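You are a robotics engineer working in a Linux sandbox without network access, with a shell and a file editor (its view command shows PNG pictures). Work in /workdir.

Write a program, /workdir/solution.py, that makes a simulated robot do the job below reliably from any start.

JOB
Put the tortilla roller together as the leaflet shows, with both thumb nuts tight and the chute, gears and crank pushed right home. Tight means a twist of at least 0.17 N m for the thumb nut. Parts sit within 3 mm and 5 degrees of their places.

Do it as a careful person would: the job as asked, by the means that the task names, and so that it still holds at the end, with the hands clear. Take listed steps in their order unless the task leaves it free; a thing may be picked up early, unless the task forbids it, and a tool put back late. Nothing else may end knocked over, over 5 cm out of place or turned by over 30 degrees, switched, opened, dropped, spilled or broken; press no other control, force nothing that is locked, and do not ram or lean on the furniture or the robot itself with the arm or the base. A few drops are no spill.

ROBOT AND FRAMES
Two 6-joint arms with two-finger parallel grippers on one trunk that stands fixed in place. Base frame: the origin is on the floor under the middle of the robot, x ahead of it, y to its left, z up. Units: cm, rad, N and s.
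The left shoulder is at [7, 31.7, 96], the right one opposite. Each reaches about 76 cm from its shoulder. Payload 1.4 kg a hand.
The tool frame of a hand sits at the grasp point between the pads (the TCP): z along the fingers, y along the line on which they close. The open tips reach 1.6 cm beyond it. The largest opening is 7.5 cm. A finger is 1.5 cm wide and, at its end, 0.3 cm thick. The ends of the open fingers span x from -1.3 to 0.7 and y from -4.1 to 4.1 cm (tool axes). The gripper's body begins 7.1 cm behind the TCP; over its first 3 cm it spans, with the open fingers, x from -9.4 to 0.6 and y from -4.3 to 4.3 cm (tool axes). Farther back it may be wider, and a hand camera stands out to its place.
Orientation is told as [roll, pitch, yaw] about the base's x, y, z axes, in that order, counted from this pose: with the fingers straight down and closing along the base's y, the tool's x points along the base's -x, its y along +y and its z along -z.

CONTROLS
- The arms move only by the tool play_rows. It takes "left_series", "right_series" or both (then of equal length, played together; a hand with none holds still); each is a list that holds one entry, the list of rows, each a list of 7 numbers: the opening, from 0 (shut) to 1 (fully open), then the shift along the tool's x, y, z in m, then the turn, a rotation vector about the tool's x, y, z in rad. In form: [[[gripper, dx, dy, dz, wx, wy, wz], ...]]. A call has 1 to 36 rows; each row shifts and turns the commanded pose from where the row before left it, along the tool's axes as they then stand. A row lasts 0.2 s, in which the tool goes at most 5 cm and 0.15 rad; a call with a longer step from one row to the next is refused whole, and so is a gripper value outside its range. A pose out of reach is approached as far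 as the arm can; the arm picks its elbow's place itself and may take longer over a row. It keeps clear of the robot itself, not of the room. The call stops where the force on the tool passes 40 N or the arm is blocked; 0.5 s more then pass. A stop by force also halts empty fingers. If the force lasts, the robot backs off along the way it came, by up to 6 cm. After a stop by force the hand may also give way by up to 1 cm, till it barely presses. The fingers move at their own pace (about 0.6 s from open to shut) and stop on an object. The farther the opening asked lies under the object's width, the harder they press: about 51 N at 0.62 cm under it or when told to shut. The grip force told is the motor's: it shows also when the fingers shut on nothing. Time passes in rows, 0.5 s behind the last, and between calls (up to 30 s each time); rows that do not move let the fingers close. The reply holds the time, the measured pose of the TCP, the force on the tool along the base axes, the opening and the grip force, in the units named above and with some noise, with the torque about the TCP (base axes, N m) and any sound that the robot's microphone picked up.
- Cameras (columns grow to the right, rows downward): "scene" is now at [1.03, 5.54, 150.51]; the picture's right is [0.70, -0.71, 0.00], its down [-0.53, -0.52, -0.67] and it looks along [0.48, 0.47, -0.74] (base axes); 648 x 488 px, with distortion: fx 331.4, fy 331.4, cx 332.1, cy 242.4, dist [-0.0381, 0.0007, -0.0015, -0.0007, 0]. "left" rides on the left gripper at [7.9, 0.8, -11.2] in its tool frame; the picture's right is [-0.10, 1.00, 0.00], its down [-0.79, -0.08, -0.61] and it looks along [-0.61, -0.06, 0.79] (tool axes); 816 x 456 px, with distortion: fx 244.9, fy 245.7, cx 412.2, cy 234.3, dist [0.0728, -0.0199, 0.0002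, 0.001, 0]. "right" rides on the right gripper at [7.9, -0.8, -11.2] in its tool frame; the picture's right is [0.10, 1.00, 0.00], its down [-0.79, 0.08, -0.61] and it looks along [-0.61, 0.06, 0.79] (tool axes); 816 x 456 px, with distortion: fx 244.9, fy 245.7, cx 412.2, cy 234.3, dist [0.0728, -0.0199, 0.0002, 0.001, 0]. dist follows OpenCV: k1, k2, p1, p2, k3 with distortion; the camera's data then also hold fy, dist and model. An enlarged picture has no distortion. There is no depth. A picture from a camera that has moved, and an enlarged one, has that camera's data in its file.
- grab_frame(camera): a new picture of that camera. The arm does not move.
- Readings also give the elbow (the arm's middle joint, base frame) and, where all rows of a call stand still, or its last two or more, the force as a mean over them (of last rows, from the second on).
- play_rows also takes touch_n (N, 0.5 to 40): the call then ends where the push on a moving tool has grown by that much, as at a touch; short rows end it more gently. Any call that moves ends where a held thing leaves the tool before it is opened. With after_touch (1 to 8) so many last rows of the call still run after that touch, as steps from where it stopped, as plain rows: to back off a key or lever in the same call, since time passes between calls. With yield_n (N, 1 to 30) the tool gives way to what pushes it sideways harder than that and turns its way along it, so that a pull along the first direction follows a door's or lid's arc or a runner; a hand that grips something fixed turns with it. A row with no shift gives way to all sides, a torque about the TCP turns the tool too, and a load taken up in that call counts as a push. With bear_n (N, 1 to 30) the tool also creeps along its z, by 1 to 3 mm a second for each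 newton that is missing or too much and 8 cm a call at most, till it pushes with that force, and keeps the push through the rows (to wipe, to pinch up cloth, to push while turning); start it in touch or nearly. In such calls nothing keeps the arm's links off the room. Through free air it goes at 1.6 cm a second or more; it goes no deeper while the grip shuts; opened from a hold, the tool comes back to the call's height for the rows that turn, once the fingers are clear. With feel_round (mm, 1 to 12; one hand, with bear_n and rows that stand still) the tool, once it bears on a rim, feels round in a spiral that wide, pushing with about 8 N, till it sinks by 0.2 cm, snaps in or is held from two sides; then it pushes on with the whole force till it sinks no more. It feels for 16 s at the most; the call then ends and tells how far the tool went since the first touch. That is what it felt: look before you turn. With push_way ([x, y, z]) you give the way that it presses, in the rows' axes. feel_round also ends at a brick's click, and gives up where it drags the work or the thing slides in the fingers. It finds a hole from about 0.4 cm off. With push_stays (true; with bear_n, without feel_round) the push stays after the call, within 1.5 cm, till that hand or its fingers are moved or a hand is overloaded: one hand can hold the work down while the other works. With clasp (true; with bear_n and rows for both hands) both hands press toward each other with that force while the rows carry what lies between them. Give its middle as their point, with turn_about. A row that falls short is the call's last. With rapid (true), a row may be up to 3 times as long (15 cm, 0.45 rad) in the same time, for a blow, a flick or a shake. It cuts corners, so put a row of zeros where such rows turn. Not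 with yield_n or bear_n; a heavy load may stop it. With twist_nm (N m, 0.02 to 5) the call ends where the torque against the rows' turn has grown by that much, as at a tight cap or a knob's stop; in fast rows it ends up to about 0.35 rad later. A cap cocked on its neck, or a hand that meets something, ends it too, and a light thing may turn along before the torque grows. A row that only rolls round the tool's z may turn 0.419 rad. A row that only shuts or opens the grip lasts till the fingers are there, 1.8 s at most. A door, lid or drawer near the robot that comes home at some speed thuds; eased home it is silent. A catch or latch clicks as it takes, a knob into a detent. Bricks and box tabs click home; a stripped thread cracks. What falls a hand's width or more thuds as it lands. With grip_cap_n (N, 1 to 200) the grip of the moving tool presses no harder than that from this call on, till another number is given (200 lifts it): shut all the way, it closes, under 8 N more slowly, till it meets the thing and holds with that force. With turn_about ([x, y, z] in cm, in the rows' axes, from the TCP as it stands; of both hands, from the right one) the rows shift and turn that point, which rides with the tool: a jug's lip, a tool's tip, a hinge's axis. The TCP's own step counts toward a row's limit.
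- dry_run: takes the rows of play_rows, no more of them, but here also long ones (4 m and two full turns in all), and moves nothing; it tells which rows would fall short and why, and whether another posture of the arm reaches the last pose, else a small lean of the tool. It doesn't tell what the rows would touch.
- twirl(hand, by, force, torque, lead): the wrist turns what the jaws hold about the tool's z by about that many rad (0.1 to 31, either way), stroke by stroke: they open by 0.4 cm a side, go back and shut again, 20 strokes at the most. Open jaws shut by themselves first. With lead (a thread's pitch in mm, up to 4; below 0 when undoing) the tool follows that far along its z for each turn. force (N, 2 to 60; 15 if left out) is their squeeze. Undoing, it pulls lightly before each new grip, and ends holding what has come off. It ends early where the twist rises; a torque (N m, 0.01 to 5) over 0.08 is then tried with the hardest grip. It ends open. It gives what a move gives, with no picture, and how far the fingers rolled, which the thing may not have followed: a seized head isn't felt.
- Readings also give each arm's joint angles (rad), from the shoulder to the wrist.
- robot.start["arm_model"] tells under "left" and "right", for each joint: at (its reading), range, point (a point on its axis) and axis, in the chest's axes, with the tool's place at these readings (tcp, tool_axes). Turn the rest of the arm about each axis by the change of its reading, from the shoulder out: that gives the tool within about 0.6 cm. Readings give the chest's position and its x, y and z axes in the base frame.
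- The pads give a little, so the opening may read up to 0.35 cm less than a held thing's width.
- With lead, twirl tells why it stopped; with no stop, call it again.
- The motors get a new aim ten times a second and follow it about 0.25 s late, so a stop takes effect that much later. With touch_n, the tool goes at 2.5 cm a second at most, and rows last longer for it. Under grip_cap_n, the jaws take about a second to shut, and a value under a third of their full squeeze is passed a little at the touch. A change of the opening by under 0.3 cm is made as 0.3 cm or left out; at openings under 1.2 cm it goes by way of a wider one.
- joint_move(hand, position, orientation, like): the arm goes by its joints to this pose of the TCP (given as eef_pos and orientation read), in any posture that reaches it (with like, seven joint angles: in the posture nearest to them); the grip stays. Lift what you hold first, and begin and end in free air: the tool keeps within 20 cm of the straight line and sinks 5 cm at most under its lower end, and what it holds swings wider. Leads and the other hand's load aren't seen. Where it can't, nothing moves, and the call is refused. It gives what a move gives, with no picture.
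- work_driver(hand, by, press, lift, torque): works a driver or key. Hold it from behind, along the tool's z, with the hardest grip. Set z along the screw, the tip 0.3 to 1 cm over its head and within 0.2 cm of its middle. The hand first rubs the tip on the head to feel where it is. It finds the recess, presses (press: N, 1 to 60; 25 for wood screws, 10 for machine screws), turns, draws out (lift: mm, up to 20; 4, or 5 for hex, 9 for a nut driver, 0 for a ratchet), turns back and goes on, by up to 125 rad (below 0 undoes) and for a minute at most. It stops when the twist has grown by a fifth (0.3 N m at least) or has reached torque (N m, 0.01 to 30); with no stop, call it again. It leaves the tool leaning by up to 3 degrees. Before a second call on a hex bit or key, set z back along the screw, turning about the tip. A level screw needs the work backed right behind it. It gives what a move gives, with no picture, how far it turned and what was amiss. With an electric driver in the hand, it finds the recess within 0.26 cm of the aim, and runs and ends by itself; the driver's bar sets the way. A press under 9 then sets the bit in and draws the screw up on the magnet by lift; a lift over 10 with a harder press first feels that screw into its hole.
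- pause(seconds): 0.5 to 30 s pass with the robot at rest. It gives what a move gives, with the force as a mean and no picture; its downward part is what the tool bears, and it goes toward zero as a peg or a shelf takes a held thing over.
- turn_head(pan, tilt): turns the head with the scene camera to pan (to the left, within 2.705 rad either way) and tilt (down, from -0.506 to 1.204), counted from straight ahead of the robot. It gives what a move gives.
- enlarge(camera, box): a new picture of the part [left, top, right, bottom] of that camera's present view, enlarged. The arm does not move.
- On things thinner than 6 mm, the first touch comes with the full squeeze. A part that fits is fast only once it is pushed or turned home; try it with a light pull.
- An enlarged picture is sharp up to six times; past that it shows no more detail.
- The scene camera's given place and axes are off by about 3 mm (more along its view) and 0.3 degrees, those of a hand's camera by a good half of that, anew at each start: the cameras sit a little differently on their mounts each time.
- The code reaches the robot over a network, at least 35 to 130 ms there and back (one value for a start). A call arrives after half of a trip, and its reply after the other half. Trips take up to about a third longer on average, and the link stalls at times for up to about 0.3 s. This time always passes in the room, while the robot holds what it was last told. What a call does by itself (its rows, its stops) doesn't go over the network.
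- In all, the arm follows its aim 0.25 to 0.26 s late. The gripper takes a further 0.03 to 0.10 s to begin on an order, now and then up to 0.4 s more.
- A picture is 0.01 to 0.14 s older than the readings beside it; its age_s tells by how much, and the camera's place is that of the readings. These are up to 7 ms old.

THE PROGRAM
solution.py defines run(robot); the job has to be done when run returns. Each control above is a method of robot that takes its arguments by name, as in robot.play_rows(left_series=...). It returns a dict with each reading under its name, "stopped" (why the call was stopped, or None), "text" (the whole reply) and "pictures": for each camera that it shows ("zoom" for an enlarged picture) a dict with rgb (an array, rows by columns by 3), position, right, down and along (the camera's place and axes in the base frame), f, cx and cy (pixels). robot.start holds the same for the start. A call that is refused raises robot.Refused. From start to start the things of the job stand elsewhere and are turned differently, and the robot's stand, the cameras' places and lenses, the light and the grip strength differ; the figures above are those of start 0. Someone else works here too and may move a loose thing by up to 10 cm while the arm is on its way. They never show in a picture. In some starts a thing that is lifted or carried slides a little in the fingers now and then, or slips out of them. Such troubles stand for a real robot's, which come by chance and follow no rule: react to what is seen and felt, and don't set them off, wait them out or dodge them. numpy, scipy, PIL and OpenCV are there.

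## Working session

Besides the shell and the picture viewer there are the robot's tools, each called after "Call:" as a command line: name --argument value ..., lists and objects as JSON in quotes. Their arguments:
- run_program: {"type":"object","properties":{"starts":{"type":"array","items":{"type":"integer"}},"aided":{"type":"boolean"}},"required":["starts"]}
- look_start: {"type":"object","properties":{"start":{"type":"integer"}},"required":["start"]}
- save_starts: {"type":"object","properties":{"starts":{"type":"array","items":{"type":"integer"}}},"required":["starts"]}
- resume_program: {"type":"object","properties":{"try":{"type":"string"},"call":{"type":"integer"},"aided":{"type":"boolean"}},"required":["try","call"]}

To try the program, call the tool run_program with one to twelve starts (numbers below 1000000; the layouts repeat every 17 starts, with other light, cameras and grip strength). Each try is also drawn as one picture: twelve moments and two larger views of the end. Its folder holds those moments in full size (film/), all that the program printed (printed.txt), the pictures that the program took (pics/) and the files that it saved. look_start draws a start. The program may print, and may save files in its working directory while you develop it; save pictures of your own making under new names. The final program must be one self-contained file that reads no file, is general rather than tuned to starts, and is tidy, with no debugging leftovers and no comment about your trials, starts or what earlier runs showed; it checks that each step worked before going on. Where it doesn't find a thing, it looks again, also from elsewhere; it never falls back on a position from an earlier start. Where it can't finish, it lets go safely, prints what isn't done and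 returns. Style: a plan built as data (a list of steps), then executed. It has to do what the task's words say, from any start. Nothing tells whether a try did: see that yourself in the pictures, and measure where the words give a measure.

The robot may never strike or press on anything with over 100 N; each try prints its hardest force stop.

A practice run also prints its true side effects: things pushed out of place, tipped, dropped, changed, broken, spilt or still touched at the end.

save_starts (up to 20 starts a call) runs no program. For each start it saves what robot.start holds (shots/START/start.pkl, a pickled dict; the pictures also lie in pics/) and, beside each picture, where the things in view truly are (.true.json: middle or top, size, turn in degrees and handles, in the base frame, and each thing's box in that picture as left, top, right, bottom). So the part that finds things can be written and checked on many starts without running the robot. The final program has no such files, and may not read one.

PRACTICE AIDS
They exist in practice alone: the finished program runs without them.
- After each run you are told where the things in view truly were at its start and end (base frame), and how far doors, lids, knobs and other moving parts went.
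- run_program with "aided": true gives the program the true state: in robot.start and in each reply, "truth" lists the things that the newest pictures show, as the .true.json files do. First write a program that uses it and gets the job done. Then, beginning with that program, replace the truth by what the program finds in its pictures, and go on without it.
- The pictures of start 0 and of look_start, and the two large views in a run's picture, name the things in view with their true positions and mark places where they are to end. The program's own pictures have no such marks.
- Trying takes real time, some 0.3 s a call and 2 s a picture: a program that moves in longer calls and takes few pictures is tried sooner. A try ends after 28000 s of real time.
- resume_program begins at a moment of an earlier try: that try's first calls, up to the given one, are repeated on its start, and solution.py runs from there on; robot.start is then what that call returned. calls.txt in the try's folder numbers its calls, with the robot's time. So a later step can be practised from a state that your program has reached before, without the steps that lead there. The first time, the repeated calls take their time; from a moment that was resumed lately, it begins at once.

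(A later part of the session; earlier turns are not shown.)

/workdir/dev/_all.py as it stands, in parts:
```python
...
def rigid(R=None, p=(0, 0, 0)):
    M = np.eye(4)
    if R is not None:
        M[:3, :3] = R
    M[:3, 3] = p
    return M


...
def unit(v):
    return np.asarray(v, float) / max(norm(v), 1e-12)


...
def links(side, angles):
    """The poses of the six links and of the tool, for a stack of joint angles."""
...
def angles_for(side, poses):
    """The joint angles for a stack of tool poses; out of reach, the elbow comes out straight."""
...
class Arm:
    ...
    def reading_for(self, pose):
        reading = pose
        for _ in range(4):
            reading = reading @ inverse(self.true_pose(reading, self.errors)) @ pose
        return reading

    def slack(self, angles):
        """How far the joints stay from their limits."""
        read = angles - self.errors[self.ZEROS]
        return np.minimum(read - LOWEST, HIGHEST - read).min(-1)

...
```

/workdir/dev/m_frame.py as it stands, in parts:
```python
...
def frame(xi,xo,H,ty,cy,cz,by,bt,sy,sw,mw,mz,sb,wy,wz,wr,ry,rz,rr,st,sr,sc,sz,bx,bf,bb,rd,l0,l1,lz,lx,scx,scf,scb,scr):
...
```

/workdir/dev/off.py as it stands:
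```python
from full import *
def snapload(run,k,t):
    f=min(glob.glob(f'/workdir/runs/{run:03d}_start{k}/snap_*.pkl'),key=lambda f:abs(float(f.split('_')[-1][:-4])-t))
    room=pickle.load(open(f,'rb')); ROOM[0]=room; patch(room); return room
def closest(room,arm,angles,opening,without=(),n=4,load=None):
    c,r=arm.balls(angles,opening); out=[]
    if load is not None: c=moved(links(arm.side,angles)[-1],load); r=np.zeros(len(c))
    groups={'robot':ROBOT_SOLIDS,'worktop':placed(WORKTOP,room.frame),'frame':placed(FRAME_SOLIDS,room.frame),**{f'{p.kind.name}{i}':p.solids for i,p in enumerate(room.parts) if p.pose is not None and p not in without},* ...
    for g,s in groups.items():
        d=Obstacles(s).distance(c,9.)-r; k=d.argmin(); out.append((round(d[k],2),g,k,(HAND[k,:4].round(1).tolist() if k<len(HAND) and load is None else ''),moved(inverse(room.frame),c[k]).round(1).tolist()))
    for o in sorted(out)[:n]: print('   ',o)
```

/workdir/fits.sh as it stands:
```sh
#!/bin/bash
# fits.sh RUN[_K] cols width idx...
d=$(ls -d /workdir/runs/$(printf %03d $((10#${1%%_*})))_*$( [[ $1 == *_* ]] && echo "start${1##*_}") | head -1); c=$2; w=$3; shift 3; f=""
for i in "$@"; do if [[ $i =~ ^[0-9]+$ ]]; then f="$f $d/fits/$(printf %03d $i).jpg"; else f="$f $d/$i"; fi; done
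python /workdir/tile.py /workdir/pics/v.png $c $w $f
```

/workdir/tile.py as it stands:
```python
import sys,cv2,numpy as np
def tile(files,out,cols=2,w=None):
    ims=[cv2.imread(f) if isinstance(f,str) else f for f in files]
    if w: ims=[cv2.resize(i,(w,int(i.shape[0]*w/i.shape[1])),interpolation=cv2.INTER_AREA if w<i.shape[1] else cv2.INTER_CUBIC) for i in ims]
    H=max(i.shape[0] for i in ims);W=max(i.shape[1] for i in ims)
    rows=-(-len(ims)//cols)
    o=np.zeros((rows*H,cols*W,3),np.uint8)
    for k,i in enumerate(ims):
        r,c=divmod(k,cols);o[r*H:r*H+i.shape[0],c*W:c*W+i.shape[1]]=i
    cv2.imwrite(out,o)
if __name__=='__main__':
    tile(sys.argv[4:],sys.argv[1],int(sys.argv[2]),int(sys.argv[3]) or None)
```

```bash
cd /workdir; cat dev/run.py | cut -c1-260; sed -n '281,283p' runs/049_start17/calls.txt | cut -c1-600; ls runs/049_start17/pics | tail -3
```

```text
"""dev harness: the real sources + logging"""
from lib import *
import lib, os, traceback
LOG=[]; N=[0]
_fit=Fit.__init__
def fit_logged(self,shape,guess,views,doubt,*a,**k):
    t=time.process_time(); _fit(self,shape,guess,views,doubt,*a,**k); t=time.process_time()-t
    if k.get('most',700)<300: return
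    name=next((x.name.split()[0] for x in vars(lib).values() if isinstance(x,Kind) and x.shape is shape),'frame' if shape is FRAME else 'other')
    tw=doubt@self.state; N[0]+=1
    print(f'   fit#{N[0]} {name} m={self.match:.2f} w={self.weakest:.2f} n={self.count} d={tw[:3].round(2)} {(tw[3:]/DEG).round(1)} {t:.1f}s')
    os.makedirs('fits',exist_ok=True); cv2.imwrite(f'fits/{N[0]:03d}.jpg',draw(views[0],[(shape,self.pose)],txt=f'{N[0]} {name} {self.match:.2f}',most=900))
Fit.__init__=fit_logged
_learn=Arm.learn
def learn_logged(self,pose,spread,pivot):
    LOG.append(dict(arm=self.name,reading=self.reading,pose=pose,spread=spread,pivot=pivot,before=self.pose,opening=self.opening,t=self.link.readings['time'])); _learn(self,pose,spread,pivot)
Arm.learn=learn_logged
TIMES=[]; SPENT=collections.Counter(); _call=Link.call; VERB=[0]; CALLS=[0]
def call_logged(self,control,**a):
    t=time.time(); t0=self.readings['time']; r=_call(self,control,**a); CALLS[0]+=1; SPENT[control]+=time.time()-t; SPENT['n_'+control]+=1; TIMES.append((control,time.time()-t,self.readings['time']-t0,list(r.get('pictures',{})),list(a)))
    if control not in('enlarge','grab_frame') and (VERB[0] or r['stopped']):
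        h='right' if 'right_series' in a or a.get('hand')=='right' else 'left'
        print(f"   call{CALLS[0]} {h} {({k:v for k,v in a.items() if 'series' not in k and k!='push_way'})} p={r[h+'_eef_pos']} f={r[h+'_wrist_force']} tq={r[h+'_wrist_torque']} o={r[h+'_opening']} g={r[h+'_gripper_force']} {(r['stopped'] or '')[:(70 if 'feel_
    odd=[l for l in r['text'].split('\n') if not l.startswith(('time','left joints','right joints','left_','right_','chest','head','stopped')) and 'so far' not in l] if control not in('enlarge','grab_frame','turn_head') else []
    if odd: print('   NOTE',CALLS[0],odd)
    return r
Link.call=call_logged
KINDS={'tortilla chute':CHUTE,'plain roller':PLAIN,'forming roller':FORMING,'bearing bar':BAR,'roller gear':GEAR,'roller crank':CRANK,'dough hopper':HOPPER,'thumb nut':NUT}
def true_pose(t):
    k=KINDS[t['name']]; R=turn(Z,t['yaw']*DEG)@turn(X,(90 if k is CRANK else -t['tilt'])*DEG)
    return shift(*t['centre'])@R@shift(*-k.middle)
def rel(room,M):
    A=inverse(room.frame)@M; return f'{A[:3,3].round(2)} {(turn_of(A)/DEG).round(1)}'
def snap(room,name='state'):
    """so that resume_program can go on from here"""
    link=room.link; robot=link.robot; link.robot=None; pickle.dump(room,open(f'{name}.pkl','wb')); link.robot=robot; print(f'== snap {name} after call {CALLS[0]}')
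def unsnap(robot,run,name):
    room=pickle.load(open(glob.glob(f'/workdir/runs/{int(run):03d}_*/{name}.pkl')[0],'rb')); room.link.robot=robot; room.link.readings.update(robot.start)
    for a in room.arms: a.ways=getattr(a,'ways',np.zeros(6))
    for p in room.parts: p.kind=next(k for k in KINDS.values() if k.name==p.kind.name)
    return room
def photo(room,pts,name,least=.17):
    lens=View(room.link.call('grab_frame',camera='scene')['pictures']['scene'])
    p=room.link.call('enlarge',camera='scene',box=zoom_box(lens,pts,least))['pictures']['zoom']; cv2.imwrite(name+'.png',p['rgb'][:,:,::-1]); return View(p)
def guarded(f):
    def run(robot):
        try: f(robot)
        except Exception: traceback.print_exc(file=sys.stdout)
        pickle.dump(LOG,open('learn.pkl','wb'))
    return run
import core0,json
def setup(robot,k=1,F=(54.87,7.56,-89.9)):
    room=Room(Link(robot)); room.frame=shift(*F[:2],74)@turn(Z,F[2]*DEG)
    room.parts=[Part(KINDS[t['name']],true_pose(t)) for t in json.load(open(f'/workdir/shots/{k}/pics/000_scene.true.json'))['things'] if t['name'] in KINDS]
    room.home={a.name:angles_for(a.side,core0.tool([24,30*a.side,101])) for a in room.arms}
    for a in room.arms: travel(room,a,room.home[a.name])
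    room.head.face(room.frame[:3,3])
    v=room.scene(moved(room.frame,corners((-10,-10,0),(10,10,14)))); f=Fit(FRAME,room.frame,[v],leeway(room.frame,.4,.006)); room.head.correct(room.frame@inverse(f.pose))
    for a in room.arms:
        print(calibrate(room,a),a.errors[:14]); travel(room,a,room.home[a.name])
    snap(room,'cal'); return room
def chooser(room,part,entries):
    def choose(arms,near):
        def costs(a):
            c=pick_costs(room,a,part,part.pose)
            if near is not None: c+=8*np.linalg.norm((part.pose@part.kind.grips)[:,:3,:3]-near[:3,:3],axis=(1,2))
            return c
        t=time.process_time(); h=cheapest(best_hold(room,a,part,costs(a),entries) for a in arms)
        T=inverse(room.frame)@h.entry.poses[-1]@h.grip; print(f'hold {h.arm.name} cost={h.cost:.2f} z={T[:3,2].round(2)} y={T[:3,1].round(2)} p={T[:3,3].round(2)} pickz={(part.pose@h.grip)[:3,2].round(2)} {h.entry.notes} {time.process_time()-t:.1f}s'); return 
    return choose
def truth(room,name,near=None):
    """true middle (base frame) of a thing in the newest pictures"""
    ts=[t for t in room.link.readings.get('truth',[]) if t['name']==name]
    return [(t['centre'],t['yaw'],t['tilt']) for t in ts]
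def layout(k):
    """an offline room with the true places of layout k"""
    class R: start=pickle.load(open(f'/workdir/shots/{k}/start.pkl','rb'))
    room=Room(Link(R)); room.frame=pickle.load(open('/workdir/dev/frames.pkl','rb'))[k].copy(); room.frame[2,3]=74
    things={}
    for f in glob.glob(f'/workdir/shots/{k}/pics/*.true.json'):
        for t in json.load(open(f))['things']: things[t['name'],tuple(t['centre'])]=t
    room.things=list(things.values()); order=list(KINDS)
    room.parts=[Part(KINDS[t['name']],true_pose(t)) for t in sorted((t for t in room.things if t['name'] in KINDS),key=lambda t:order.index(t['name']))]
    for a in room.arms:
        room.link.readings[a.name+'_eef_pos']=[24,30*a.side,108]; room.link.readings[a.name+'_orientation']=[0,0,0]
    return room
def resight(room,a): 
    return sight(room,a)
def survey_data(k):
    room,v,tr=pickle.load(open(glob.glob(f'/workdir/runs/02[23]_start{k}/log.pkl')[0],'rb'))
    w=View({'rgb':v.rgb,'f':v.focal[0],'cx':v.centre[0],'cy':v.centre[1]},v.pose); w.balls=v.balls
    room.truth=layout(k); return room,w
def surveyed(k):
    """offline room with the parts at their true places, plus the board and leaflet as found"""
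    f=f'/workdir/dev/cache/{k}.pkl'; os.makedirs('/workdir/dev/cache',exist_ok=True); room=layout(k)
    if not os.path.exists(f):
        r,v=survey_data(k); room.parts,keep=[],room.parts; room.frame,F=r.frame,room.frame
        L=sightings(room,v,LEAFLET,LEAFLET.rests)[0][1].pose; B=sightings(room,v,BOARD,BOARD.rests)[0][1].pose; room.parts=keep; room.frame=F
        if k==0: B=shift(15.1,55.9,74)@turn(Z,-50*DEG)
        pickle.dump((L,B),open(f,'wb'))
    room.leaflet.pose,room.board.pose=pickle.load(open(f,'rb')); room.parts+=[room.leaflet,room.board]
    for p in room.parts:
        if p.kind is GEAR and p.pose[2,3]<75: p.pose=p.pose@turn(Y,np.pi/2)
        if p.kind in(PLAIN,FORMING): p.pose=shift(*p.pose[:3,3])@turn(Z,heading(p.pose))
    return room
281 489.8 s play_rows
282 491.6 s play_rows
283 494.9 s play_rows
822_scene.png
823_zoom.json
823_zoom.png
```

```bash
cd /workdir; ./fits.sh 49_17 3 640 16 195 209 321 323 325
```

```text
(no output)
```

```bash
cd /workdir/dev; cat > x22.py <<'E'
from off import *
for t,pp,zz,yy in ((479,[-13.7,-2.8,1.9],[.52,.23,-.82],[-.41,.91,0]),(492,[-13.7,-2.7,2.1],[.57,.06,-.82],[.1,-1,0])):
    room=snapload(49,17,t); arm=room.hands[0]
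    z=unit(np.array(zz)); y=np.array(yy,float); y=unit(y-z*(y@z))
    T=room.frame@rigid(np.array([np.cross(y,z),y,z]).T,pp)
    a=angles_for(arm.side,T); print(a.round(2),arm.slack(a),T[:3,3], arm.reading_for(T)[:3,3], links(1,a)[4][:3,3], arm.errors[:14].round(3))
    closest(room,arm,a,3.5)
E
python x22.py; cd ..; ./fits.sh 49_17 3 600 16 195 209
```

```text
[0.78 0.42 2.37 0.07 0.54 1.05] 0.6876639894863148 [32.033 48.286 75.9  ] [31.95  48.731 75.569] [26.587 50.344 92.088] [ 0.451 -0.481  0.638 -0.002 -0.007  0.004  0.011  0.004  0.002 -0.002  0.011  0.03   0.005 -0.009]
    (np.float64(0.6), 'nut11', np.int64(2), [0.5, -0.2, 1.4, 0.1], [-12.5, -4.4, 0.5])
    (np.float64(0.62), 'worktop', np.int64(3), [0.5, 0.2, 1.4, 0.1], [-14.1, -0.9, 0.5])
    (np.float64(0.79), 'bar7', np.int64(86), [-8.2, -3.2, -8.3, 1.6], [-10.6, -4.9, 13.4])
    (np.float64(1.27), 'frame', np.int64(76), [-6.4, -1.7, -6.7, 1.2], [-11.0, -5.3, 11.0])
[ 1.03  0.69  2.16  0.38  0.6  -1.41] 0.6218571103194332 [32.103 48.357 76.1  ] [32.15  48.975 75.724] [21.788 56.531 87.179] [ 0.455 -0.491  0.634 -0.003 -0.007  0.004  0.011  0.003  0.002 -0.002  0.011  0.031  0.005 -0.009]
    (np.float64(0.54), 'nut11', np.int64(0), [-0.5, -0.2, 1.4, 0.1], [-13.5, -0.8, 0.7])
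    (np.float64(0.73), 'board1', np.int64(36), [-3.3, -0.7, -2.0, 0.5], [-17.8, -0.7, 1.9])
    (np.float64(0.81), 'worktop', np.int64(1), [-0.5, 0.2, 1.4, 0.1], [-13.1, -4.5, 0.7])
    (np.float64(3.5), 'bar7', np.int64(110), '', [-24.0, -15.8, 42.3])
```

View /workdir/pics/v.png

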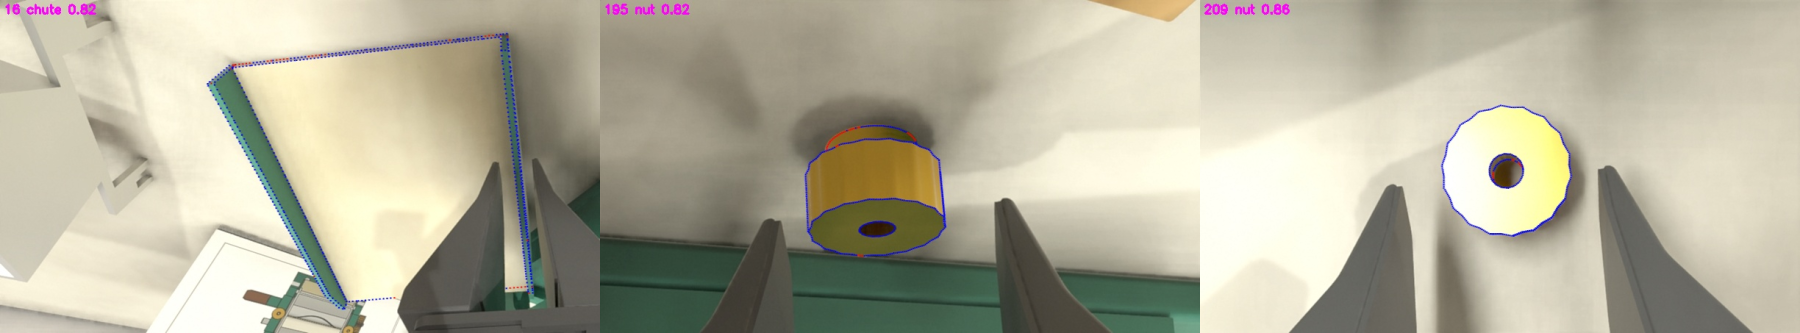

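```bash
cd /workdir; cat src/d_vision.py; cat src/f_room.py
```

```text
# ---------------------------------------------------------------- fitting shapes to pictures

def camera_pose(picture):
    u, _, v = np.linalg.svd(np.array([picture['right'], picture['down'], picture['along']], float).T)
    return rigid(u @ v, picture['position'])


def behind_balls(spots, centres, radii):
    """Which spots the balls hide from the origin."""
    ranges = np.linalg.norm(spots, axis=1, keepdims=True)
    along = spots / ranges @ centres.T
    return (((centres ** 2).sum(1) - along ** 2 < radii ** 2) & (along < ranges) & (along > 0)).any(1)


class View:
    """A picture without distortion, its camera's pose, and the (shape, pose) pairs and balls that may block it."""

    def __init__(self, picture, pose=None, blocked_by=()):
        self.pose = camera_pose(picture) if pose is None else pose
        self.blocked_by, self.balls = list(blocked_by), None
        self.focal = np.array([picture['f'], picture.get('fy', picture['f'])], float)
        self.centre = np.array([picture['cx'], picture['cy']], float)
        rgb = np.ascontiguousarray(picture['rgb'])
        if 'dist' in picture:
            K = np.array([[self.focal[0], 0, self.centre[0]], [0, self.focal[1], self.centre[1]], [0, 0, 1]])
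            maps = cv2.initUndistortRectifyMap(K, np.array(picture['dist'], float), None, K, rgb.shape[1::-1], cv2.CV_32FC1)
            rgb = cv2.remap(rgb, *maps, cv2.INTER_CUBIC, borderMode=cv2.BORDER_REPLICATE)
        self.rgb = rgb
        self.size = np.array(rgb.shape[1::-1])
        self.smooth = cv2.GaussianBlur(rgb.astype(np.float32), (0, 0), 0.7)
        opponents = np.float32([[0.5, 0.5, 0.5], [1.3, -1.3, 0], [0.6, 0.6, -1.2]])
        self.tones = cv2.transform(np.sqrt(self.smooth + 8) * 22, opponents)
        self.slopes, self.paints = {}, {}

    def paint(self, name):
        """How far each pixel has this paint's colour, from 0 to 1."""
        if name not in self.paints:
            red, green, blue = cv2.split(cv2.GaussianBlur(self.smooth, (0, 0), 0.7) + 4)
            greenness, warmth = (green - red) / (green + red), (red - blue) / (red + blue)
            share = {'green': (greenness - 0.05) / 0.07, 'brass': (warmth - 0.25) / 0.12, 'gold': (warmth - 0.5) / 0.12,
                     'pale': np.minimum((0.35 - warmth) / 0.1, (0.1 - greenness) / 0.05), 'any': np.ones_like(red)}[name]
            self.paints[name] = np.clip(share, 0, 1)
        return self.paints[name]

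    def pixels(self, spots):
        return spots[..., :2] / np.maximum(spots[..., 2:], 0.1) * self.focal + self.centre

    def project(self, points):
        return self.pixels(moved(inverse(self.pose), points))

    def on_plane(self, pixels, height):
        flat = (np.asarray(pixels, float) - self.centre) / self.focal
        rays = np.concatenate([flat, np.ones_like(flat[..., :1])], -1) @ self.pose[:3, :3].T
        return self.pose[:3, 3] + rays * (height - self.pose[2, 3]) / rays[..., 2:]

    def shows(self, pixels, border=0):
        return ((pixels >= border) & (pixels <= self.size - 1 - border)).all(-1)

    def unbounded(self):
        """The same view with nothing in the way."""
        view = copy.copy(self)
        view.blocked_by, view.balls = [], None
        return view

    def stencil(self, paint, size):
        """The same view, showing nothing but the patches of this paint, with gaps of `size` pixels closed."""
        view, disc = copy.copy(self), cv2.getStructuringElement(cv2.MORPH_ELLIPSE, (int(size) | 1,) * 2)
        patches = cv2.morphologyEx(self.paint(paint), cv2.MORPH_CLOSE, disc)
        view.tones, view.slopes = cv2.merge([cv2.GaussianBlur(patches, (0, 0), size / 8) * 60] * 3), {}
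        return view

    def edge_maps(self, step, paint):
        """How clearly an edge of this paint runs through each pixel, for eight directions, at one pixel in `step`."""
        if (step, paint) not in self.slopes:
            small, painted = (cv2.resize(image, None, fx=1 / step, fy=1 / step, interpolation=cv2.INTER_AREA)
                              for image in (self.tones, self.paint(paint)))
            gx, gy = (cv2.Sobel(small, cv2.CV_32F, *way, scale=1 / 8) for way in ((1, 0), (0, 1)))
            xx, yy, xy = (gx * gx).sum(2), (gy * gy).sum(2), (gx * gy).sum(2)
            size = np.sqrt(xx + yy) + 1e-6
            strength = size ** 2 / (size ** 2 + 7 ** 2) * cv2.dilate(painted, np.ones((3, 3), np.uint8))
            maps = [strength * np.maximum(((xx - yy) * np.cos(a) + 2 * xy * np.sin(a)) / size ** 2, 0) ** 3
                    for a in np.arange(8) * np.pi / 4]
            maps = [cv2.GaussianBlur(m, (0, 0), 0.8) - cv2.GaussianBlur(m, (0, 0), 5) for m in np.float32(maps)]
            self.slopes[step, paint] = np.pad(np.array(maps), ((0, 0), (1, 1), (1, 1)))
        return self.slopes[step, paint]


class Outline:
    """The visible edge spots of a shape in one view, and the picture's edges near them."""

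    def __init__(self, shape, pose, view, most=700):
        self.view, self.paints, self.to_camera = view, shape.paints, inverse(view.pose)
        M = self.to_camera @ pose
        edges, share = shape.edge_spots(M, view, most)
        spots = moved(M, shape.on_edges(edges, share)[0])
        clear = ~shape.hides(M, spots)
        for other, place in view.blocked_by:
            clear[clear] = ~other.hides(self.to_camera @ place, spots[clear])
        if view.balls is not None:
            clear &= ~behind_balls(spots, moved(self.to_camera, view.balls[0]), view.balls[1])
        self.edges, self.share = edges[clear], share[clear]
        self.painted = shape.painted[self.edges]
        self.points, ways = shape.on_edges(self.edges, self.share)
        self.pixels = self.at(pose)
        along = view.pixels(moved(M, self.points + ways * 0.01)) - self.pixels
        self.along = along / np.maximum(np.linalg.norm(along, axis=1, keepdims=True), 1e-12)
        self.across = self.along[:, ::-1] * [1, -1]
        self.ways = np.round(np.arctan2(self.across[:, 1], self.across[:, 0]) * 8 / np.pi).astype(int) % 8

    def at(self, pose):
        return self.view.pixels(moved(self.to_camera @ pose, self.points))

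    def agreement(self, pixels, step):
        """The mean edge strength under the spots, for a stack of places of them."""
        cell = np.floor((pixels + 0.5) / step).astype(int) + 1
        total = 0
        for k, paint in enumerate(self.paints):
            maps, own = self.view.edge_maps(step, paint), self.painted == k
            columns, rows = np.clip(cell[..., own, 0], 0, maps.shape[2] - 1), np.clip(cell[..., own, 1], 0, maps.shape[1] - 1)
            total = total + maps[self.ways[own], rows, columns].sum(-1)
        return total / max(len(self.ways), 1)

    def search(self, reach):
        """Finds the strongest few edges across each spot."""
        steps = np.arange(-reach - 2, reach + 3, dtype=np.float32)
        line = self.pixels[:, None] + self.across[:, None] * steps[:, None]
        profile = sum(cv2.remap(self.view.tones, np.float32(line + self.along[:, None] * k), None, cv2.INTER_LINEAR,
                                borderMode=cv2.BORDER_REPLICATE) for k in (-3, -1.5, 0, 1.5, 3)) / 5
        slope = np.linalg.norm(profile[:, 2:] - profile[:, :-2], axis=2) / 2
        before, here, after = slope[:, :-2], slope[:, 1:-1], slope[:, 2:]
        painted = np.choose(self.painted[:, None], [cv2.remap(self.view.paint(name), np.float32(line), None, cv2.INTER_LINEAR)
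                                                    for name in self.paints])
        peaks = np.where((here > before) & (here >= after) & (here > 2.5), here, 0) * np.maximum(painted[:, :-4], painted[:, 4:])
        places = steps[2:-2] + 0.5 * (before - after) / np.minimum(before - 2 * here + after, -1e-6)
        best = np.argsort(-peaks, axis=1)[:, :4]
        peaks = np.take_along_axis(peaks, best, 1)
        self.offsets = np.where(peaks > 0, np.take_along_axis(places, best, 1), 1e3)
        self.strengths = peaks ** 2 / (peaks ** 2 + 7 ** 2) * np.sqrt(peaks / np.maximum(peaks[:, :1], 1e-6))

    def support(self):
        """How strong an edge runs right through each spot, from 0 to 1."""
        self.search(3)
        return (self.strengths * np.exp(-0.5 * (self.offsets / 0.9) ** 2)).max(1)

    def slide(self, pose):
        return ((self.at(pose) - self.pixels) * self.across).sum(1)

    def pull(self, slide, blur):
        """How far each spot should slide to meet its edge, and how surely."""
        apart = self.offsets - slide[:, None]
        likely = self.strengths * np.exp(-0.5 * (apart / blur) ** 2)
        total = likely.sum(1) + 1e-9
        return (likely * apart).sum(1) / total, total / (total + 0.1)


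def leeway(pose, shifts, turns, axes=None):
    """The twists (columns, one sigma each) by which a pose may be wrong, along the given axes."""
    axes = np.eye(3) if axes is None else axes[:3, :3]
    return np.block([[axes * np.broadcast_to(shifts, 3), np.zeros((3, 3))],
                     [np.zeros((3, 3)), axes * np.broadcast_to(turns, 3)]])


class Fit:
    """The pose of a shape that best meets the edges in the views, starting from a guess.
    `match` is the share of its outline that is met, `weakest` that share in the direction where it is least."""

    def __init__(self, shape, guess, views, doubt, reach=None, pivot=None, most=700):
        self.shape, self.guess, self.views, self.doubt, self.most = shape, guess, views, doubt, most
        self.pivot = moved(guess, (shape.low + shape.high) / 2) if pivot is None else pivot
        self.state, self.firmness = np.zeros(doubt.shape[1]), np.eye(doubt.shape[1])
        self.match, self.weakest, self.count = 0.0, 0.0, 0
        if reach is None:
            scale = max(view.focal[0] / norm(view.pose[:3, 3] - self.pivot) for view in views)
            reach = 3 * scale * max(np.linalg.norm(doubt[:3], 2), np.linalg.norm(doubt[3:], 2) * norm(shape.high - shape.low) / 4)
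        for step, needed, span in ((8, 70, 200), (4, 24, 70), (2, 7, 16)):
            if reach > needed:
                self.sweep(min(reach, span), step)
                reach = 2.5 * step
        for span, blurs in ((10, (5, 4, 3)), (6, (2.5, 2, 1.5)), (3, (1.2, 1, 0.8))):
            if span <= max(reach, 3) * 2:
                self.settle(span, blurs)
        self.pose = self.pose_at(self.state)
        self.spread = doubt @ np.linalg.inv(self.firmness) @ doubt.T

    def pose_at(self, state):
        return nudge(self.doubt @ state, self.pivot) @ self.guess

    def outlines(self, most):
        found = [Outline(self.shape, self.pose_at(self.state), view, most) for view in self.views]
        return [outline for outline in found if len(outline.points) >= 8]

    def nudged(self):
        return [self.pose_at(self.state + step) for step in np.eye(len(self.state)) * 1e-3]

    def sweep(self, reach, step):
        """Tries the three ways in which the doubt moves the outline most, on a grid."""
        outlines = self.outlines(250)
        if not outlines:
            return
        rates = [np.stack([o.at(pose) - o.pixels for pose in self.nudged()], -1) * 1e3 for o in outlines]
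        stacked = np.concatenate(rates).reshape(-1, len(self.state))
        _, sizes, ways = np.linalg.svd(stacked, full_matrices=False)
        sizes = sizes[:3] / np.sqrt(len(stacked) / 2)
        spans = [np.arange(-n, n + 1) * step / size for size in sizes for n in [int(min(reach, 3.5 * size) / step)]]
        grid = np.stack(np.meshgrid(*spans), -1).reshape(-1, len(spans))
        states = grid[(grid ** 2).sum(1) < 14] @ ways[:len(spans)]
        score = sum(o.agreement(o.pixels + np.einsum('nak,gk->gna', rate, states, optimize=True), step) * len(o.points)
                    for o, rate in zip(outlines, rates))
        self.state = self.state + states[np.argmax(score * np.exp(-0.02 * ((states + self.state) ** 2).sum(1)))]

    def settle(self, span, blurs):
        outlines = self.outlines(self.most)
        self.count = sum(len(o.points) for o in outlines)
        if not outlines:
            return
        for outline in outlines:
            outline.search(span)
        rates = np.concatenate([np.stack([o.slide(pose) for pose in self.nudged()], 1) * 1e3 for o in outlines])
        worth = np.concatenate([np.full(len(o.points), min(0.4, 120 / len(o.points))) for o in outlines])
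        for blur in np.repeat(blurs, 3):
            pose = self.pose_at(self.state)
            pull, sure = (np.concatenate(x) for x in zip(*(o.pull(o.slide(pose), blur) for o in outlines)))
            weighted = rates.T * sure * worth / max(blur / 2, 0.6) ** 2
            self.firmness = weighted @ rates + np.eye(len(self.state))
            self.state = self.state + 1.3 * np.linalg.solve(self.firmness, weighted @ pull - self.state)
        across = np.concatenate([o.across for o in outlines])
        self.match = float(sure.mean())
        self.weakest = np.linalg.eigvals(np.linalg.solve(across.T @ across + np.eye(2), across.T * sure @ across)).real.min()


# ---------------------------------------------------------------- the room, and ways through it

class Trouble(Exception):
    """Something went otherwise than planned."""


class Part:
    def __init__(self, kind, pose=None):
        self.kind, self.pose, self.slot, self.perched = kind, pose, None, False

    @property
    def solids(self):
        return placed(self.kind.solids, self.pose)

    @property
    def centre(self):
        return moved(self.pose, self.kind.middle)

    def corners(self, border=0.0):
        return moved(self.pose, corners(self.kind.shape.low - border, self.kind.shape.high + border))


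ROBOT_SOLIDS = [box((-20, -41, 0), (16, 41, 89)), rod(8, 89, 160, (-1, 0))]
WORKTOP = [box((-60, -26, -5), (60, 60, -0.3)), box((-80, -80, -74), (-46.4, 60, 120)), box((54, -60, -74), (90, 60, 18))]
BACKDROP = [box((-32, 0, 0), (32, 20, 32), shift(0, 14, 0) @ turn(X, -20 * DEG))]


class Room:
    """Where the frame, the parts and the arms are; `hands` are the arms that are ready for work. It also recalls
    which kinds may have toppled, where each was sought in vain, and the tool poses at which a hold has failed."""

    def __init__(self, link):
        self.link, self.head, self.arms = link, Head(link), [Arm(link, name) for name in SIDES]
        self.frame, self.board, self.leaflet = None, Part(BOARD), Part(LEAFLET)
        self.parts = [self.leaflet, self.board, *map(Part, (CHUTE, HOPPER, PLAIN, FORMING, CRANK, BAR, BAR, GEAR, GEAR, NUT, NUT))]
        self.hands, self.carry, self.done = [], None, set()
        self.toppled, self.missed_at, self.poor_holds = set(), collections.defaultdict(list), []

    def part_in(self, slot):
        return next((part for part in self.parts if part.slot == slot.name), None)

    def ground(self, point):
        on_board = self.board.pose is not None and (np.abs(moved(inverse(self.board.pose), point))[:2] < BOARD.shape.high[:2]).all()
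        return TABLE + BOARD_TOP * on_board

    def obstacles(self, arm, without=(), more=()):
        solids = ROBOT_SOLIDS + list(more)
        if self.frame is not None:
            solids = solids + placed(WORKTOP + FRAME_SOLIDS + BACKDROP * (self.leaflet.pose is None), self.frame)
        solids = solids + [solid for part in self.parts if part.pose is not None and part not in without for solid in part.solids]
        return Obstacles(solids + [solid for other in self.arms if arm not in (None, other) for solid in other.solids()])

    def sights(self, without=()):
        return [(part.kind.shape, part.pose) for part in self.parts if part.pose is not None and part not in without]

    def arm_balls(self):
        balls = [arm.silhouette(arm.angles, arm.opening) for arm in self.arms]
        return np.vstack([centres for centres, _ in balls]), np.concatenate([radii for _, radii in balls]) + 0.25

    def scene(self, points, without=(), least=0.17):
        """A scene picture of these points that knows what stands in the way."""
        view = self.head.look(points, least)
        view.blocked_by, view.balls = self.sights(without), self.arm_balls()
        return view


def clearance(arm, angles, opening, obstacles, load=None, far=2.0, margin=0.0):
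    """The least gap between the obstacles and the arm with its load (points in the tool's axes), for a stack of angles.
    All but the fingers count as thicker by the margin."""
    centres, radii = arm.balls(angles, opening)
    radii = radii + margin * (radii >= 1.4)
    least = np.minimum(*((obstacles.distance(centres[..., some, :], far + radii[some].max()) - radii[some]).min(-1)
                         for some in (radii < 1.4, radii >= 1.4)))
    if load is not None:
        tools = links(arm.side, angles)[-1]
        points = load @ np.swapaxes(tools[..., :3, :3], -1, -2) + tools[..., None, :3, 3]
        least = np.minimum(least, obstacles.distance(points, far).min(-1))
    return least


def raised(arm, angles, up, back):
    """Joint angles with the hand higher and nearer, and leaning forward as far as the wrist needs it."""
    outward = np.array([np.cos(angles[0]), np.sin(angles[0]), 0])
    pose = shift(*(up * Z - back * outward)) @ links(arm.side, angles)[-1]
    options = angles_for(arm.side, np.array([turn(np.cross(outward, Z), lean, pose[:3, 3]) @ pose for lean in np.arange(12) * 0.08]))
    return list(options[arm.slack(options) > 0.04][:1])


def shortest(nodes, free):
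    """The shortest way from the first of these joint angles to the second by free straight ways between them, or None."""
    lengths = np.linalg.norm((np.array(nodes)[:, None] - np.array(nodes)) * JOINT_LEVERS, axis=2) + 3
    proven = np.zeros(lengths.shape, bool)
    while (before := dijkstra(lengths, indices=1, return_predecessors=True)[1])[0] >= 0:
        way = [0]
        while way[-1] != 1:
            way.append(before[way[-1]])
        for a, b in zip(way, way[1:]):
            if not proven[a, b] and not free(nodes[a], nodes[b]):
                lengths[a, b] = lengths[b, a] = np.inf
                break
            proven[a, b] = proven[b, a] = True
        else:
            return [nodes[k] for k in way]
    return None


def roam(arm, start, end, free):
    """Grows a tree of free ways from either end till the two meet. Returns the joint angles on the way between."""
    trees, chance = ([[start]], [[end]]), np.random.default_rng(0)
    for k in range(1500):
        own, other = trees[k % 2], trees[1 - k % 2]
        way = own[int(len(own) * chance.random() ** 0.5)]
        step = way[-1] + chance.normal(size=6) * chance.choice([1.5, 4, 9]) / JOINT_LEVERS
        if arm.slack(step) > 0.04 and free(way[-1], step):
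            own.append(way + [step])
            for rest in (min(other, key=lambda rest: norm((rest[-1] - step) * JOINT_LEVERS)), other[-1]):
                if free(step, rest[-1]):
                    return own[-1][1:] + rest[1:]
    return []


def route(arm, start, end, opening, obstacles, load=None, gap_wanted=1.8):
    """A short list of joint angles from start to end with free straight ways between them, or None."""
    ends = np.array([start, end])
    room_at_ends = np.minimum(clearance(arm, ends, opening, obstacles, load), gap_wanted)
    centres_at_ends = arm.balls(ends, opening)[0]

    def free(a, b):
        angles = np.linspace(a, b, int(norm((b - a) * JOINT_LEVERS) / 1.2) + 3)
        away = np.linalg.norm(arm.balls(angles, opening)[0][:, None, 0] - centres_at_ends[:, 0], axis=2)
        needed = np.minimum((room_at_ends - 0.1 - 0.3 * np.abs(room_at_ends) + 0.15 * away).min(1), gap_wanted)
        return (clearance(arm, angles, opening, obstacles, load) >= needed).all()

    nodes = list(angles_for(arm.side, links(arm.side, ends)[-1] @ shift(z=-6)))
    for angles in (start, end, (start + end) / 2):
        for up, back in ((2, 0), (5, 0), (9, 0), (14, 0), (20, 4), (2, 5), (8, 7), (14, 12), (24, 15)):
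            nodes += raised(arm, angles, up, back)
    nodes = [start, end] + [angles for angles in nodes if arm.slack(angles) > 0.04 and free(angles, angles)]
    return shortest(nodes, free) or shortest(nodes + roam(arm, start, end, free), free)
```

```bash
cd /workdir; cat src/j_find.py; sed -n '821,826p' runs/049_start22/calls.txt; ls runs/049_start22/pics | tail -60 | tr '\n' ' '
```

```text
# ---------------------------------------------------------------- finding things

TABLE_LOW, TABLE_HIGH = np.array([-46.0, -25.0]), np.array([47.0, 32.0])
TABLE_SPOTS = level(np.stack(np.meshgrid(*map(np.arange, TABLE_LOW, TABLE_HIGH, (3, 3))), -1).reshape(-1, 2), 1)
SPOT_WEIGHTS = np.where(TABLE_SPOTS[:, 1] < 20, 1, 0.2)
MACHINE_SPOTS = skin([box((-12, -10, 0), (12, 10, 14))], 6)
MAP_LOW, MAP_HIGH, MAP_SCALE = TABLE_LOW - 4, TABLE_HIGH + (9, 4), 12
HIDING_SPOTS = np.array([(x, y, 0) for y in (14, -10) for x in (0, -24, 24)])
SEARCH_ORDER = [(LEAFLET,), (BOARD,), (CHUTE,), (HOPPER,), ROLLERS, (CRANK,), (BAR,), (GEAR,), (NUT,)]
CONVINCING = {BOARD: 0.3, NUT: 0.68, GEAR: 0.5}
TABLE_RIM = [box((-60, -40, 0), (-46, 60, 0.01)), box((47, -40, 0), (48, 60, 0.01)), box((-60, -40, 0), (60, -24.6, 0.01))]
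PARKS = np.array([(swing, *folded, 0, 0) for swing in np.arange(-4, 5) * 0.3
                  for folded in ((-0.66, 2.0, 1.4), (-0.4, 1.95, 1.42), (-0.1, 1.7, 1.4), (0.24, 1.26, 1.14))])
FOLDED = np.array([0, -0.4, 1.95, 1.42, 0, 0])


def find_frame(view):
    """The frame's pose, tried at each of the largest green patches, or None."""
    green = cv2.dilate((view.paint('green') > 0.5).astype(np.uint8), np.ones((5, 5), np.uint8))
    _, _, patches, middles = cv2.connectedComponentsWithStats(green)
    fits = []
    for k in np.argsort(-patches[1:, 4])[:3] + 1:
        spot = view.on_plane(middles[k], TABLE + 5)
        for yaw in np.arctan2(spot[1], spot[0]) + np.arange(-150, -29, 10) * DEG:
            guess = shift(spot[0], spot[1], TABLE) @ turn(Z, yaw)
            fits.append(Fit(FRAME, guess, [view], leeway(guess, (4, 4, 0.1), (0.002, 0.002, 0.08)), most=250))
    best = max(fits, key=lambda fit: fit.match * min(fit.count, 200), default=None)
    return best.pose if best and best.match > 0.35 and best.count > 60 else None


def register(room, doubt=0.6, more=np.zeros((0, 3))):
    """Corrects the scene camera's pose by what it sees of the frame. Returns the view, or None."""
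    view = room.scene(np.vstack([moved(room.frame, corners((-11, -10, 0), (11, 10, 14))), more]))
    fit = Fit(FRAME, room.frame, [view], leeway(room.frame, doubt, np.array([0.01, 0.01, 0.035]) * doubt), most=1200)
    if fit.match < 0.55 or fit.count < 200:
        return None
    room.head.correct(room.frame @ inverse(fit.pose))
    view.pose = room.frame @ inverse(fit.pose) @ view.pose
    return view


def locate_frame(room):
    """Finds the frame in the scene camera's picture; if it doesn't show, folds the arms away and looks around."""
    head = room.head
    for bearing in (None, 0, 0.8, -0.8, 0.4, -0.4):
        if bearing is not None:
            for arm in room.arms:
                arm.home = FOLDED
            park(room)
            head.face(np.array([55 * np.cos(bearing), 55 * np.sin(bearing), TABLE]))
        head.lens.balls = room.arm_balls()
        room.frame = find_frame(head.lens)
        if room.frame is not None:
            room.frame[:3] = (shift(*room.frame[:2, 3], TABLE) @ turn(Z, heading(room.frame)))[:3]
            head.face(room.frame[:3, 3])
            clear_the_view(room, TABLE_SPOTS, SPOT_WEIGHTS)
            if register(room):
                return
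            room.frame = None
    raise Trouble('the frame is nowhere to be seen')


def hidden_by(room, arm, angles, spots):
    eye = room.head.lens.pose[:3, 3]
    centres, radii = arm.silhouette(angles, arm.opening)
    return behind_balls(spots - eye, centres - eye, radii + 1.5)


def clear_the_view(room, spots, weights):
    """Parks each arm, as folded as may be, where it hides the least of these spots. Returns which are still hidden."""
    spots = moved(room.frame, spots)
    for arm, other in (room.arms, room.arms[::-1]):
        free = PARKS[clearance(arm, PARKS, WIDEST, room.obstacles(arm), far=5) > 4]
        prices = [(weights * hidden_by(room, arm, angles, spots)).sum() + norm(angles - FOLDED - 0.6 * arm.side * np.eye(6)[0]) for angles in free]
        if len(free):
            arm.home = free[np.argmin(prices)]
            park(room, other)
    return np.any([hidden_by(room, arm, arm.angles, spots) for arm in room.arms], axis=0)


def table_map(room, tiles):
    """Views from one place, joined into one that looks straight down on the table with the machine's axes."""
    eye = tiles[0].pose[:3, 3]
    nadir = moved(inverse(room.frame), eye)
    lens = {'f': MAP_SCALE * nadir[2], 'cx': (nadir[0] - MAP_LOW[0]) * MAP_SCALE, 'cy': (MAP_HIGH[1] - nadir[1]) * MAP_SCALE}
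    columns, rows = np.meshgrid(*map(np.arange, (MAP_HIGH - MAP_LOW) * MAP_SCALE))
    points = moved(room.frame, np.stack([MAP_LOW[0] + columns / MAP_SCALE, MAP_HIGH[1] - rows / MAP_SCALE, 0 * rows], -1))
    total, weight = 0, 1e-6
    for tile in tiles:
        pixels = np.clip(tile.project(points), -9, 9999).astype(np.float32)
        inside = np.clip(np.minimum(pixels, tile.size - 1 - pixels).min(-1, keepdims=True), 0, 30)
        total, weight = total + inside * cv2.remap(tile.rgb, pixels, None, cv2.INTER_CUBIC), weight + inside
    return View({'rgb': np.uint8(total / weight), **lens}, rigid(room.frame[:3, :3] * [1, -1, -1], eye))


def map_from_head(room):
    register(room)
    xs, ys = np.linspace(MAP_LOW[0], MAP_HIGH[0], 4), np.linspace(MAP_LOW[1], MAP_HIGH[1], 3)
    view = table_map(room, [room.head.look(moved(room.frame, corners((x0 - 1, y0 - 1, 0), (x1 + 1, y1 + 1, 0))))
                            for x0, x1 in zip(xs, xs[1:]) for y0, y1 in zip(ys, ys[1:])])
    view.balls = room.arm_balls()
    return view


def map_from_hand(room, spot):
    """A map of the table round this spot, as a hand's camera sees it from as steeply above as it gets."""
    arm = look_from(room, moved(room.frame, spot), lambda ways: -8 * ways[:, 2], (30, 36))
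    sight(room, arm)
    tile = arm.look(moved(room.frame, spot + corners((-18, -18, 0), (18, 18, 0))))
    centres, radii = arm.balls(arm.angles, arm.opening)
    tile.rgb = tile.rgb * (1 - blots(tile, centres[radii < 2], radii[radii < 2] + 0.25))[..., None]
    return table_map(room, [tile])


def blots(view, centres, radii):
    """The pixels that these balls cover."""
    mask, depths = np.zeros(view.size[::-1], np.uint8), moved(inverse(view.pose), centres)[:, 2]
    for pixel, radius, depth in zip(view.project(centres), radii, depths):
        if depth > 2 * radius:
            cv2.circle(mask, np.int32(pixel), int(1.1 * view.focal[0] * radius / depth), 1, -1)
    return mask


def footprint(view, solids):
    """The pixels that these solids cover."""
    mask = np.zeros(view.size[::-1], np.uint8)
    for solid in solids:
        cv2.fillConvexPoly(mask, cv2.convexHull(np.int32(np.round(view.project(skin([solid], 50 if not solid[2] else 2))))), 1)
    return mask


def unexplained(room, view):
    """The pixels of the map that show something, but not the robot, the table's rim or a thing whose place is known."""
    known = [solid for part in room.parts if part.pose is not None and part.kind is not BOARD for solid in part.solids]
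    taken = footprint(view, known + placed(FRAME_SOLIDS + TABLE_RIM, room.frame) + ROBOT_SOLIDS[:1])
    if view.balls is not None:
        taken |= blots(view, *view.balls)
    return 1 - cv2.dilate(taken | cv2.dilate(np.uint8(~view.rgb.any(2)), np.ones((11, 11), np.uint8)), np.ones((5, 5), np.uint8))


def lying(kind, rests):
    """The unlike ways in which a thing can lie: each of its rests at close enough headings."""
    for rest in rests:
        same = 2 if kind in (*ROLLERS, GEAR) else 1 if kind is NUT else sum((rest @ M @ inverse(rest))[2, 2] > 0.99 for M in kind.alike)
        on_end = kind.axle is not None and abs(rest[2, :3] @ kind.axle) > 0.9
        half = 0.01 if on_end else 0.55 if kind is LEAFLET else np.pi / same
        for yaw in np.arange(-half, half, min(1.1 / min(kind.size, 16), 0.26)):
            yield turn(Z, yaw) @ rest


def candidates(room, view, kind, rests, free):
    """The places on the map where the kind's outline meets the most edges and encloses its colour, best first."""
    shape, edges = (GEAR_BLANK, view.stencil('gold', 0.7 * MAP_SCALE)) if kind is GEAR else (kind.shape, view)
    step, cell = (2 if kind.size < 3 else 3 if kind.size < 10 else 4), 16
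    span, border = cell * MAP_SCALE // step + 1, 60 * MAP_SCALE // step
    free, colour = (cv2.resize(np.float32(image), None, fx=1 / step, fy=1 / step, interpolation=cv2.INTER_AREA)
                    for image in (free, cv2.blur(view.paint(kind.colour), (7, 7))))
    maps = [np.pad(edges.edge_maps(step, paint)[:, 1:-1, 1:-1] * free, ((0, 0), (border,) * 2, (border,) * 2)) for paint in shape.paints]
    colour, found = np.pad(colour, border), []

    def windows(pixels):
        cells = np.floor((np.clip(pixels, -500, view.size + 500) + 0.5) / step).astype(int) + border - span // 2
        return [(slice(row, row + span), slice(column, column + span)) for column, row in cells]

    spots = [(x, 20) for x in (-8, 8)] if kind is LEAFLET else [(x, y) for x in range(-40, 41, cell) for y in range(-17, 16, cell)]
    for x, y in spots:
        for pose in lying(kind, rests):
            pose = room.frame @ shift(x, y) @ pose
            outline = Outline(shape, pose, view.unbounded(), 200)
            if len(outline.points) < 10:
                continue
            score = np.mean([maps[paint][way][window] for paint, way, window in zip(outline.painted, outline.ways, windows(outline.pixels))], 0)
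            score *= 0.2 + np.mean([colour[window] for window in windows(view.project(moved(pose, kind.core)))], 0)
            centre = moved(pose, kind.middle)
            for _ in range(2):
                row, column = np.unravel_index(score.argmax(), score.shape)
                there = view.on_plane(view.project(centre) + (np.array([column, row]) - span // 2) * step, centre[2])
                found.append((score[row, column], shift(*there - centre) @ pose))
                cv2.circle(score, (int(column), int(row)), 2 * MAP_SCALE // step, 0, -1)
    chosen = []
    for score, pose in sorted(found, key=lambda entry: -entry[0])[:200]:
        if sum(norm(moved(pose, kind.middle) - moved(other, kind.middle)) < 1.5 for _, other in chosen) < 3:
            chosen.append((score, pose))
    return chosen[:15]


def set_down(room, view, kind, pose):
    """The pose that looks the same in the view, with the thing resting on the board or on the table."""
    centre = moved(pose, kind.middle)
    height = centre[2] - moved(pose, kind.skin)[:, 2].min() + room.ground(centre)
    return shift(*view.on_plane(view.project(centre), height) - centre) @ pose


def sightings(room, view, kind, rests):
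    """Fits of the kind on the map with how well each convinces, best first."""
    free, found = unexplained(room, view), []
    view.blocked_by = room.sights([room.board]) + [(FRAME, room.frame)]
    for score, pose in candidates(room, view, kind, rests, free):
        pose = set_down(room, view, kind, pose)
        fit = fit_lying(kind, pose, view, (0.4, 0.4, 0.01), 0.06, 280)
        columns, rows = np.clip(view.project(moved(fit.pose, kind.core)).astype(int), 0, view.size - 1).T
        colour = np.average(cv2.blur(view.paint(kind.colour), (7, 7))[rows, columns], weights=free[rows, columns] + 0.01)
        found.append((fit.match * (0.5 + 0.5 * colour) * (min(score / 0.12, 1) * min(0.1 + 2 * free[rows, columns].mean(), 1)) ** 0.5, fit))
    return sorted(found, key=lambda entry: -entry[0])


def look_for(room, view, kinds, leniency):
    """Gives the missing parts of these kinds, which look alike on the map, the places that convince."""
    missing = [part for part in room.parts if part.kind in kinds and part.pose is None]
    if not missing:
        return
    kind, poses = missing[0].kind, []
    rests = kind.rests if kind in room.toppled else kind.rests[:1 + (kind in (CRANK, GEAR))]
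    missed = room.missed_at[kind]
    found = [(score * 0.85 ** sum(norm(moved(fit.pose, kind.middle) - spot) < 1 for spot in missed), fit.pose)
             for score, fit in sightings(room, view, kind, rests)]
    for score, pose in sorted(found, key=lambda entry: -entry[0]):
        apart = all(norm(moved(pose, kind.middle) - moved(other, kind.middle)) > 2.1 for other in poses)
        if score > leniency * CONVINCING.get(kind, 0.57) and apart and len(poses) < len(missing):
            poses.append(pose)
    if kind in ROLLERS:
        def shade(pose):
            return np.median(view.smooth.sum(2)[footprint(view, [rod(1.7, -6, 6, at=pose @ ALONG_X)]) > 0])

        poses.sort(key=shade, reverse=True)
        if len(poses) == 1 and shade(poses[0]) < 1.07 * np.median(view.smooth.sum(2)):
            missing.reverse()
        poses = [right_way_round(part.kind, pose, view, 0) for part, pose in zip(missing, poses)]
    for part, pose in zip(missing, poses):
        part.pose = pose


def search(room, view, leniency=1.0):
    """Looks on this map for all that is missing. Tells whether all parts are found by now."""
    missing = [part for part in room.parts if part.pose is None and len(part.kind.grips)]
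    for kinds in SEARCH_ORDER:
        look_for(room, view, kinds, leniency)
    for part in missing:
        if part.pose is None:
            room.toppled.add(part.kind)
        else:
            part.pose = set_down(room, view, part.kind, part.pose)
    return all(part.pose is not None for part in missing)


def scan(room):
    """Finds all loose things. Where one doesn't show, looks again with the arms parked elsewhere, and then from the hands."""
    unseen = clear_the_view(room, TABLE_SPOTS, SPOT_WEIGHTS)
    for part in room.parts:
        part.pose, part.perched = part.pose if part.slot or part.perched else None, False
    if search(room, map_from_head(room)) and room.board.pose is not None:
        return
    clear_the_view(room, TABLE_SPOTS, SPOT_WEIGHTS * np.where(unseen, 1, 0.03))
    if search(room, map_from_head(room), 0.9) or not room.hands:
        return
    for spot in HIDING_SPOTS:
        with contextlib.suppress(Trouble):
            if search(room, map_from_hand(room, spot), 1.1):
                return


def survey(room):
    fixtures = [(part, part.pose) for part in (room.leaflet, room.board)]
    scan(room)
    for part, pose in fixtures:
        part.pose = pose if part.pose is None else part.pose
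    clear_the_view(room, MACHINE_SPOTS, 0.2)
821 1322.3 s play_rows
822 1322.4 s enlarge
823 1322.7 s enlarge
824 1325.4 s play_rows
825 1325.5 s enlarge
826 1337.0 s play_rows
856_zoom.json 856_zoom.png 858_zoom.json 858_zoom.png 862_zoom.json 862_zoom.png 866_zoom.json 866_zoom.png 872_zoom.json 872_zoom.png 874_zoom.json 874_zoom.png 875_zoom.json 875_zoom.png 877_zoom.json 877_zoom.png 880_zoom.json 880_zoom.png 881_zoom.json 881_zoom.png 882_zoom.json 882_zoom.png 883_zoom.json 883_zoom.png 884_zoom.json 884_zoom.png 885_zoom.json 885_zoom.png 886_zoom.json 886_zoom.png 889_zoom.json 889_zoom.png 890_zoom.json 890_zoom.png 892_zoom.json 892_zoom.png 896_zoom.json 896_zoom.png 897_zoom.json 897_zoom.png 898_zoom.json 898_zoom.png 899_zoom.json 899_zoom.png 900_zoom.json 900_zoom.png 901_zoom.json 901_zoom.png 902_zoom.json 902_zoom.png 905_zoom.json 905_zoom.png 906_zoom.json 906_zoom.png 908_zoom.json 908_zoom.png 910_scene.json 910_scene.png 911_zoom.json 911_zoom.png 
```

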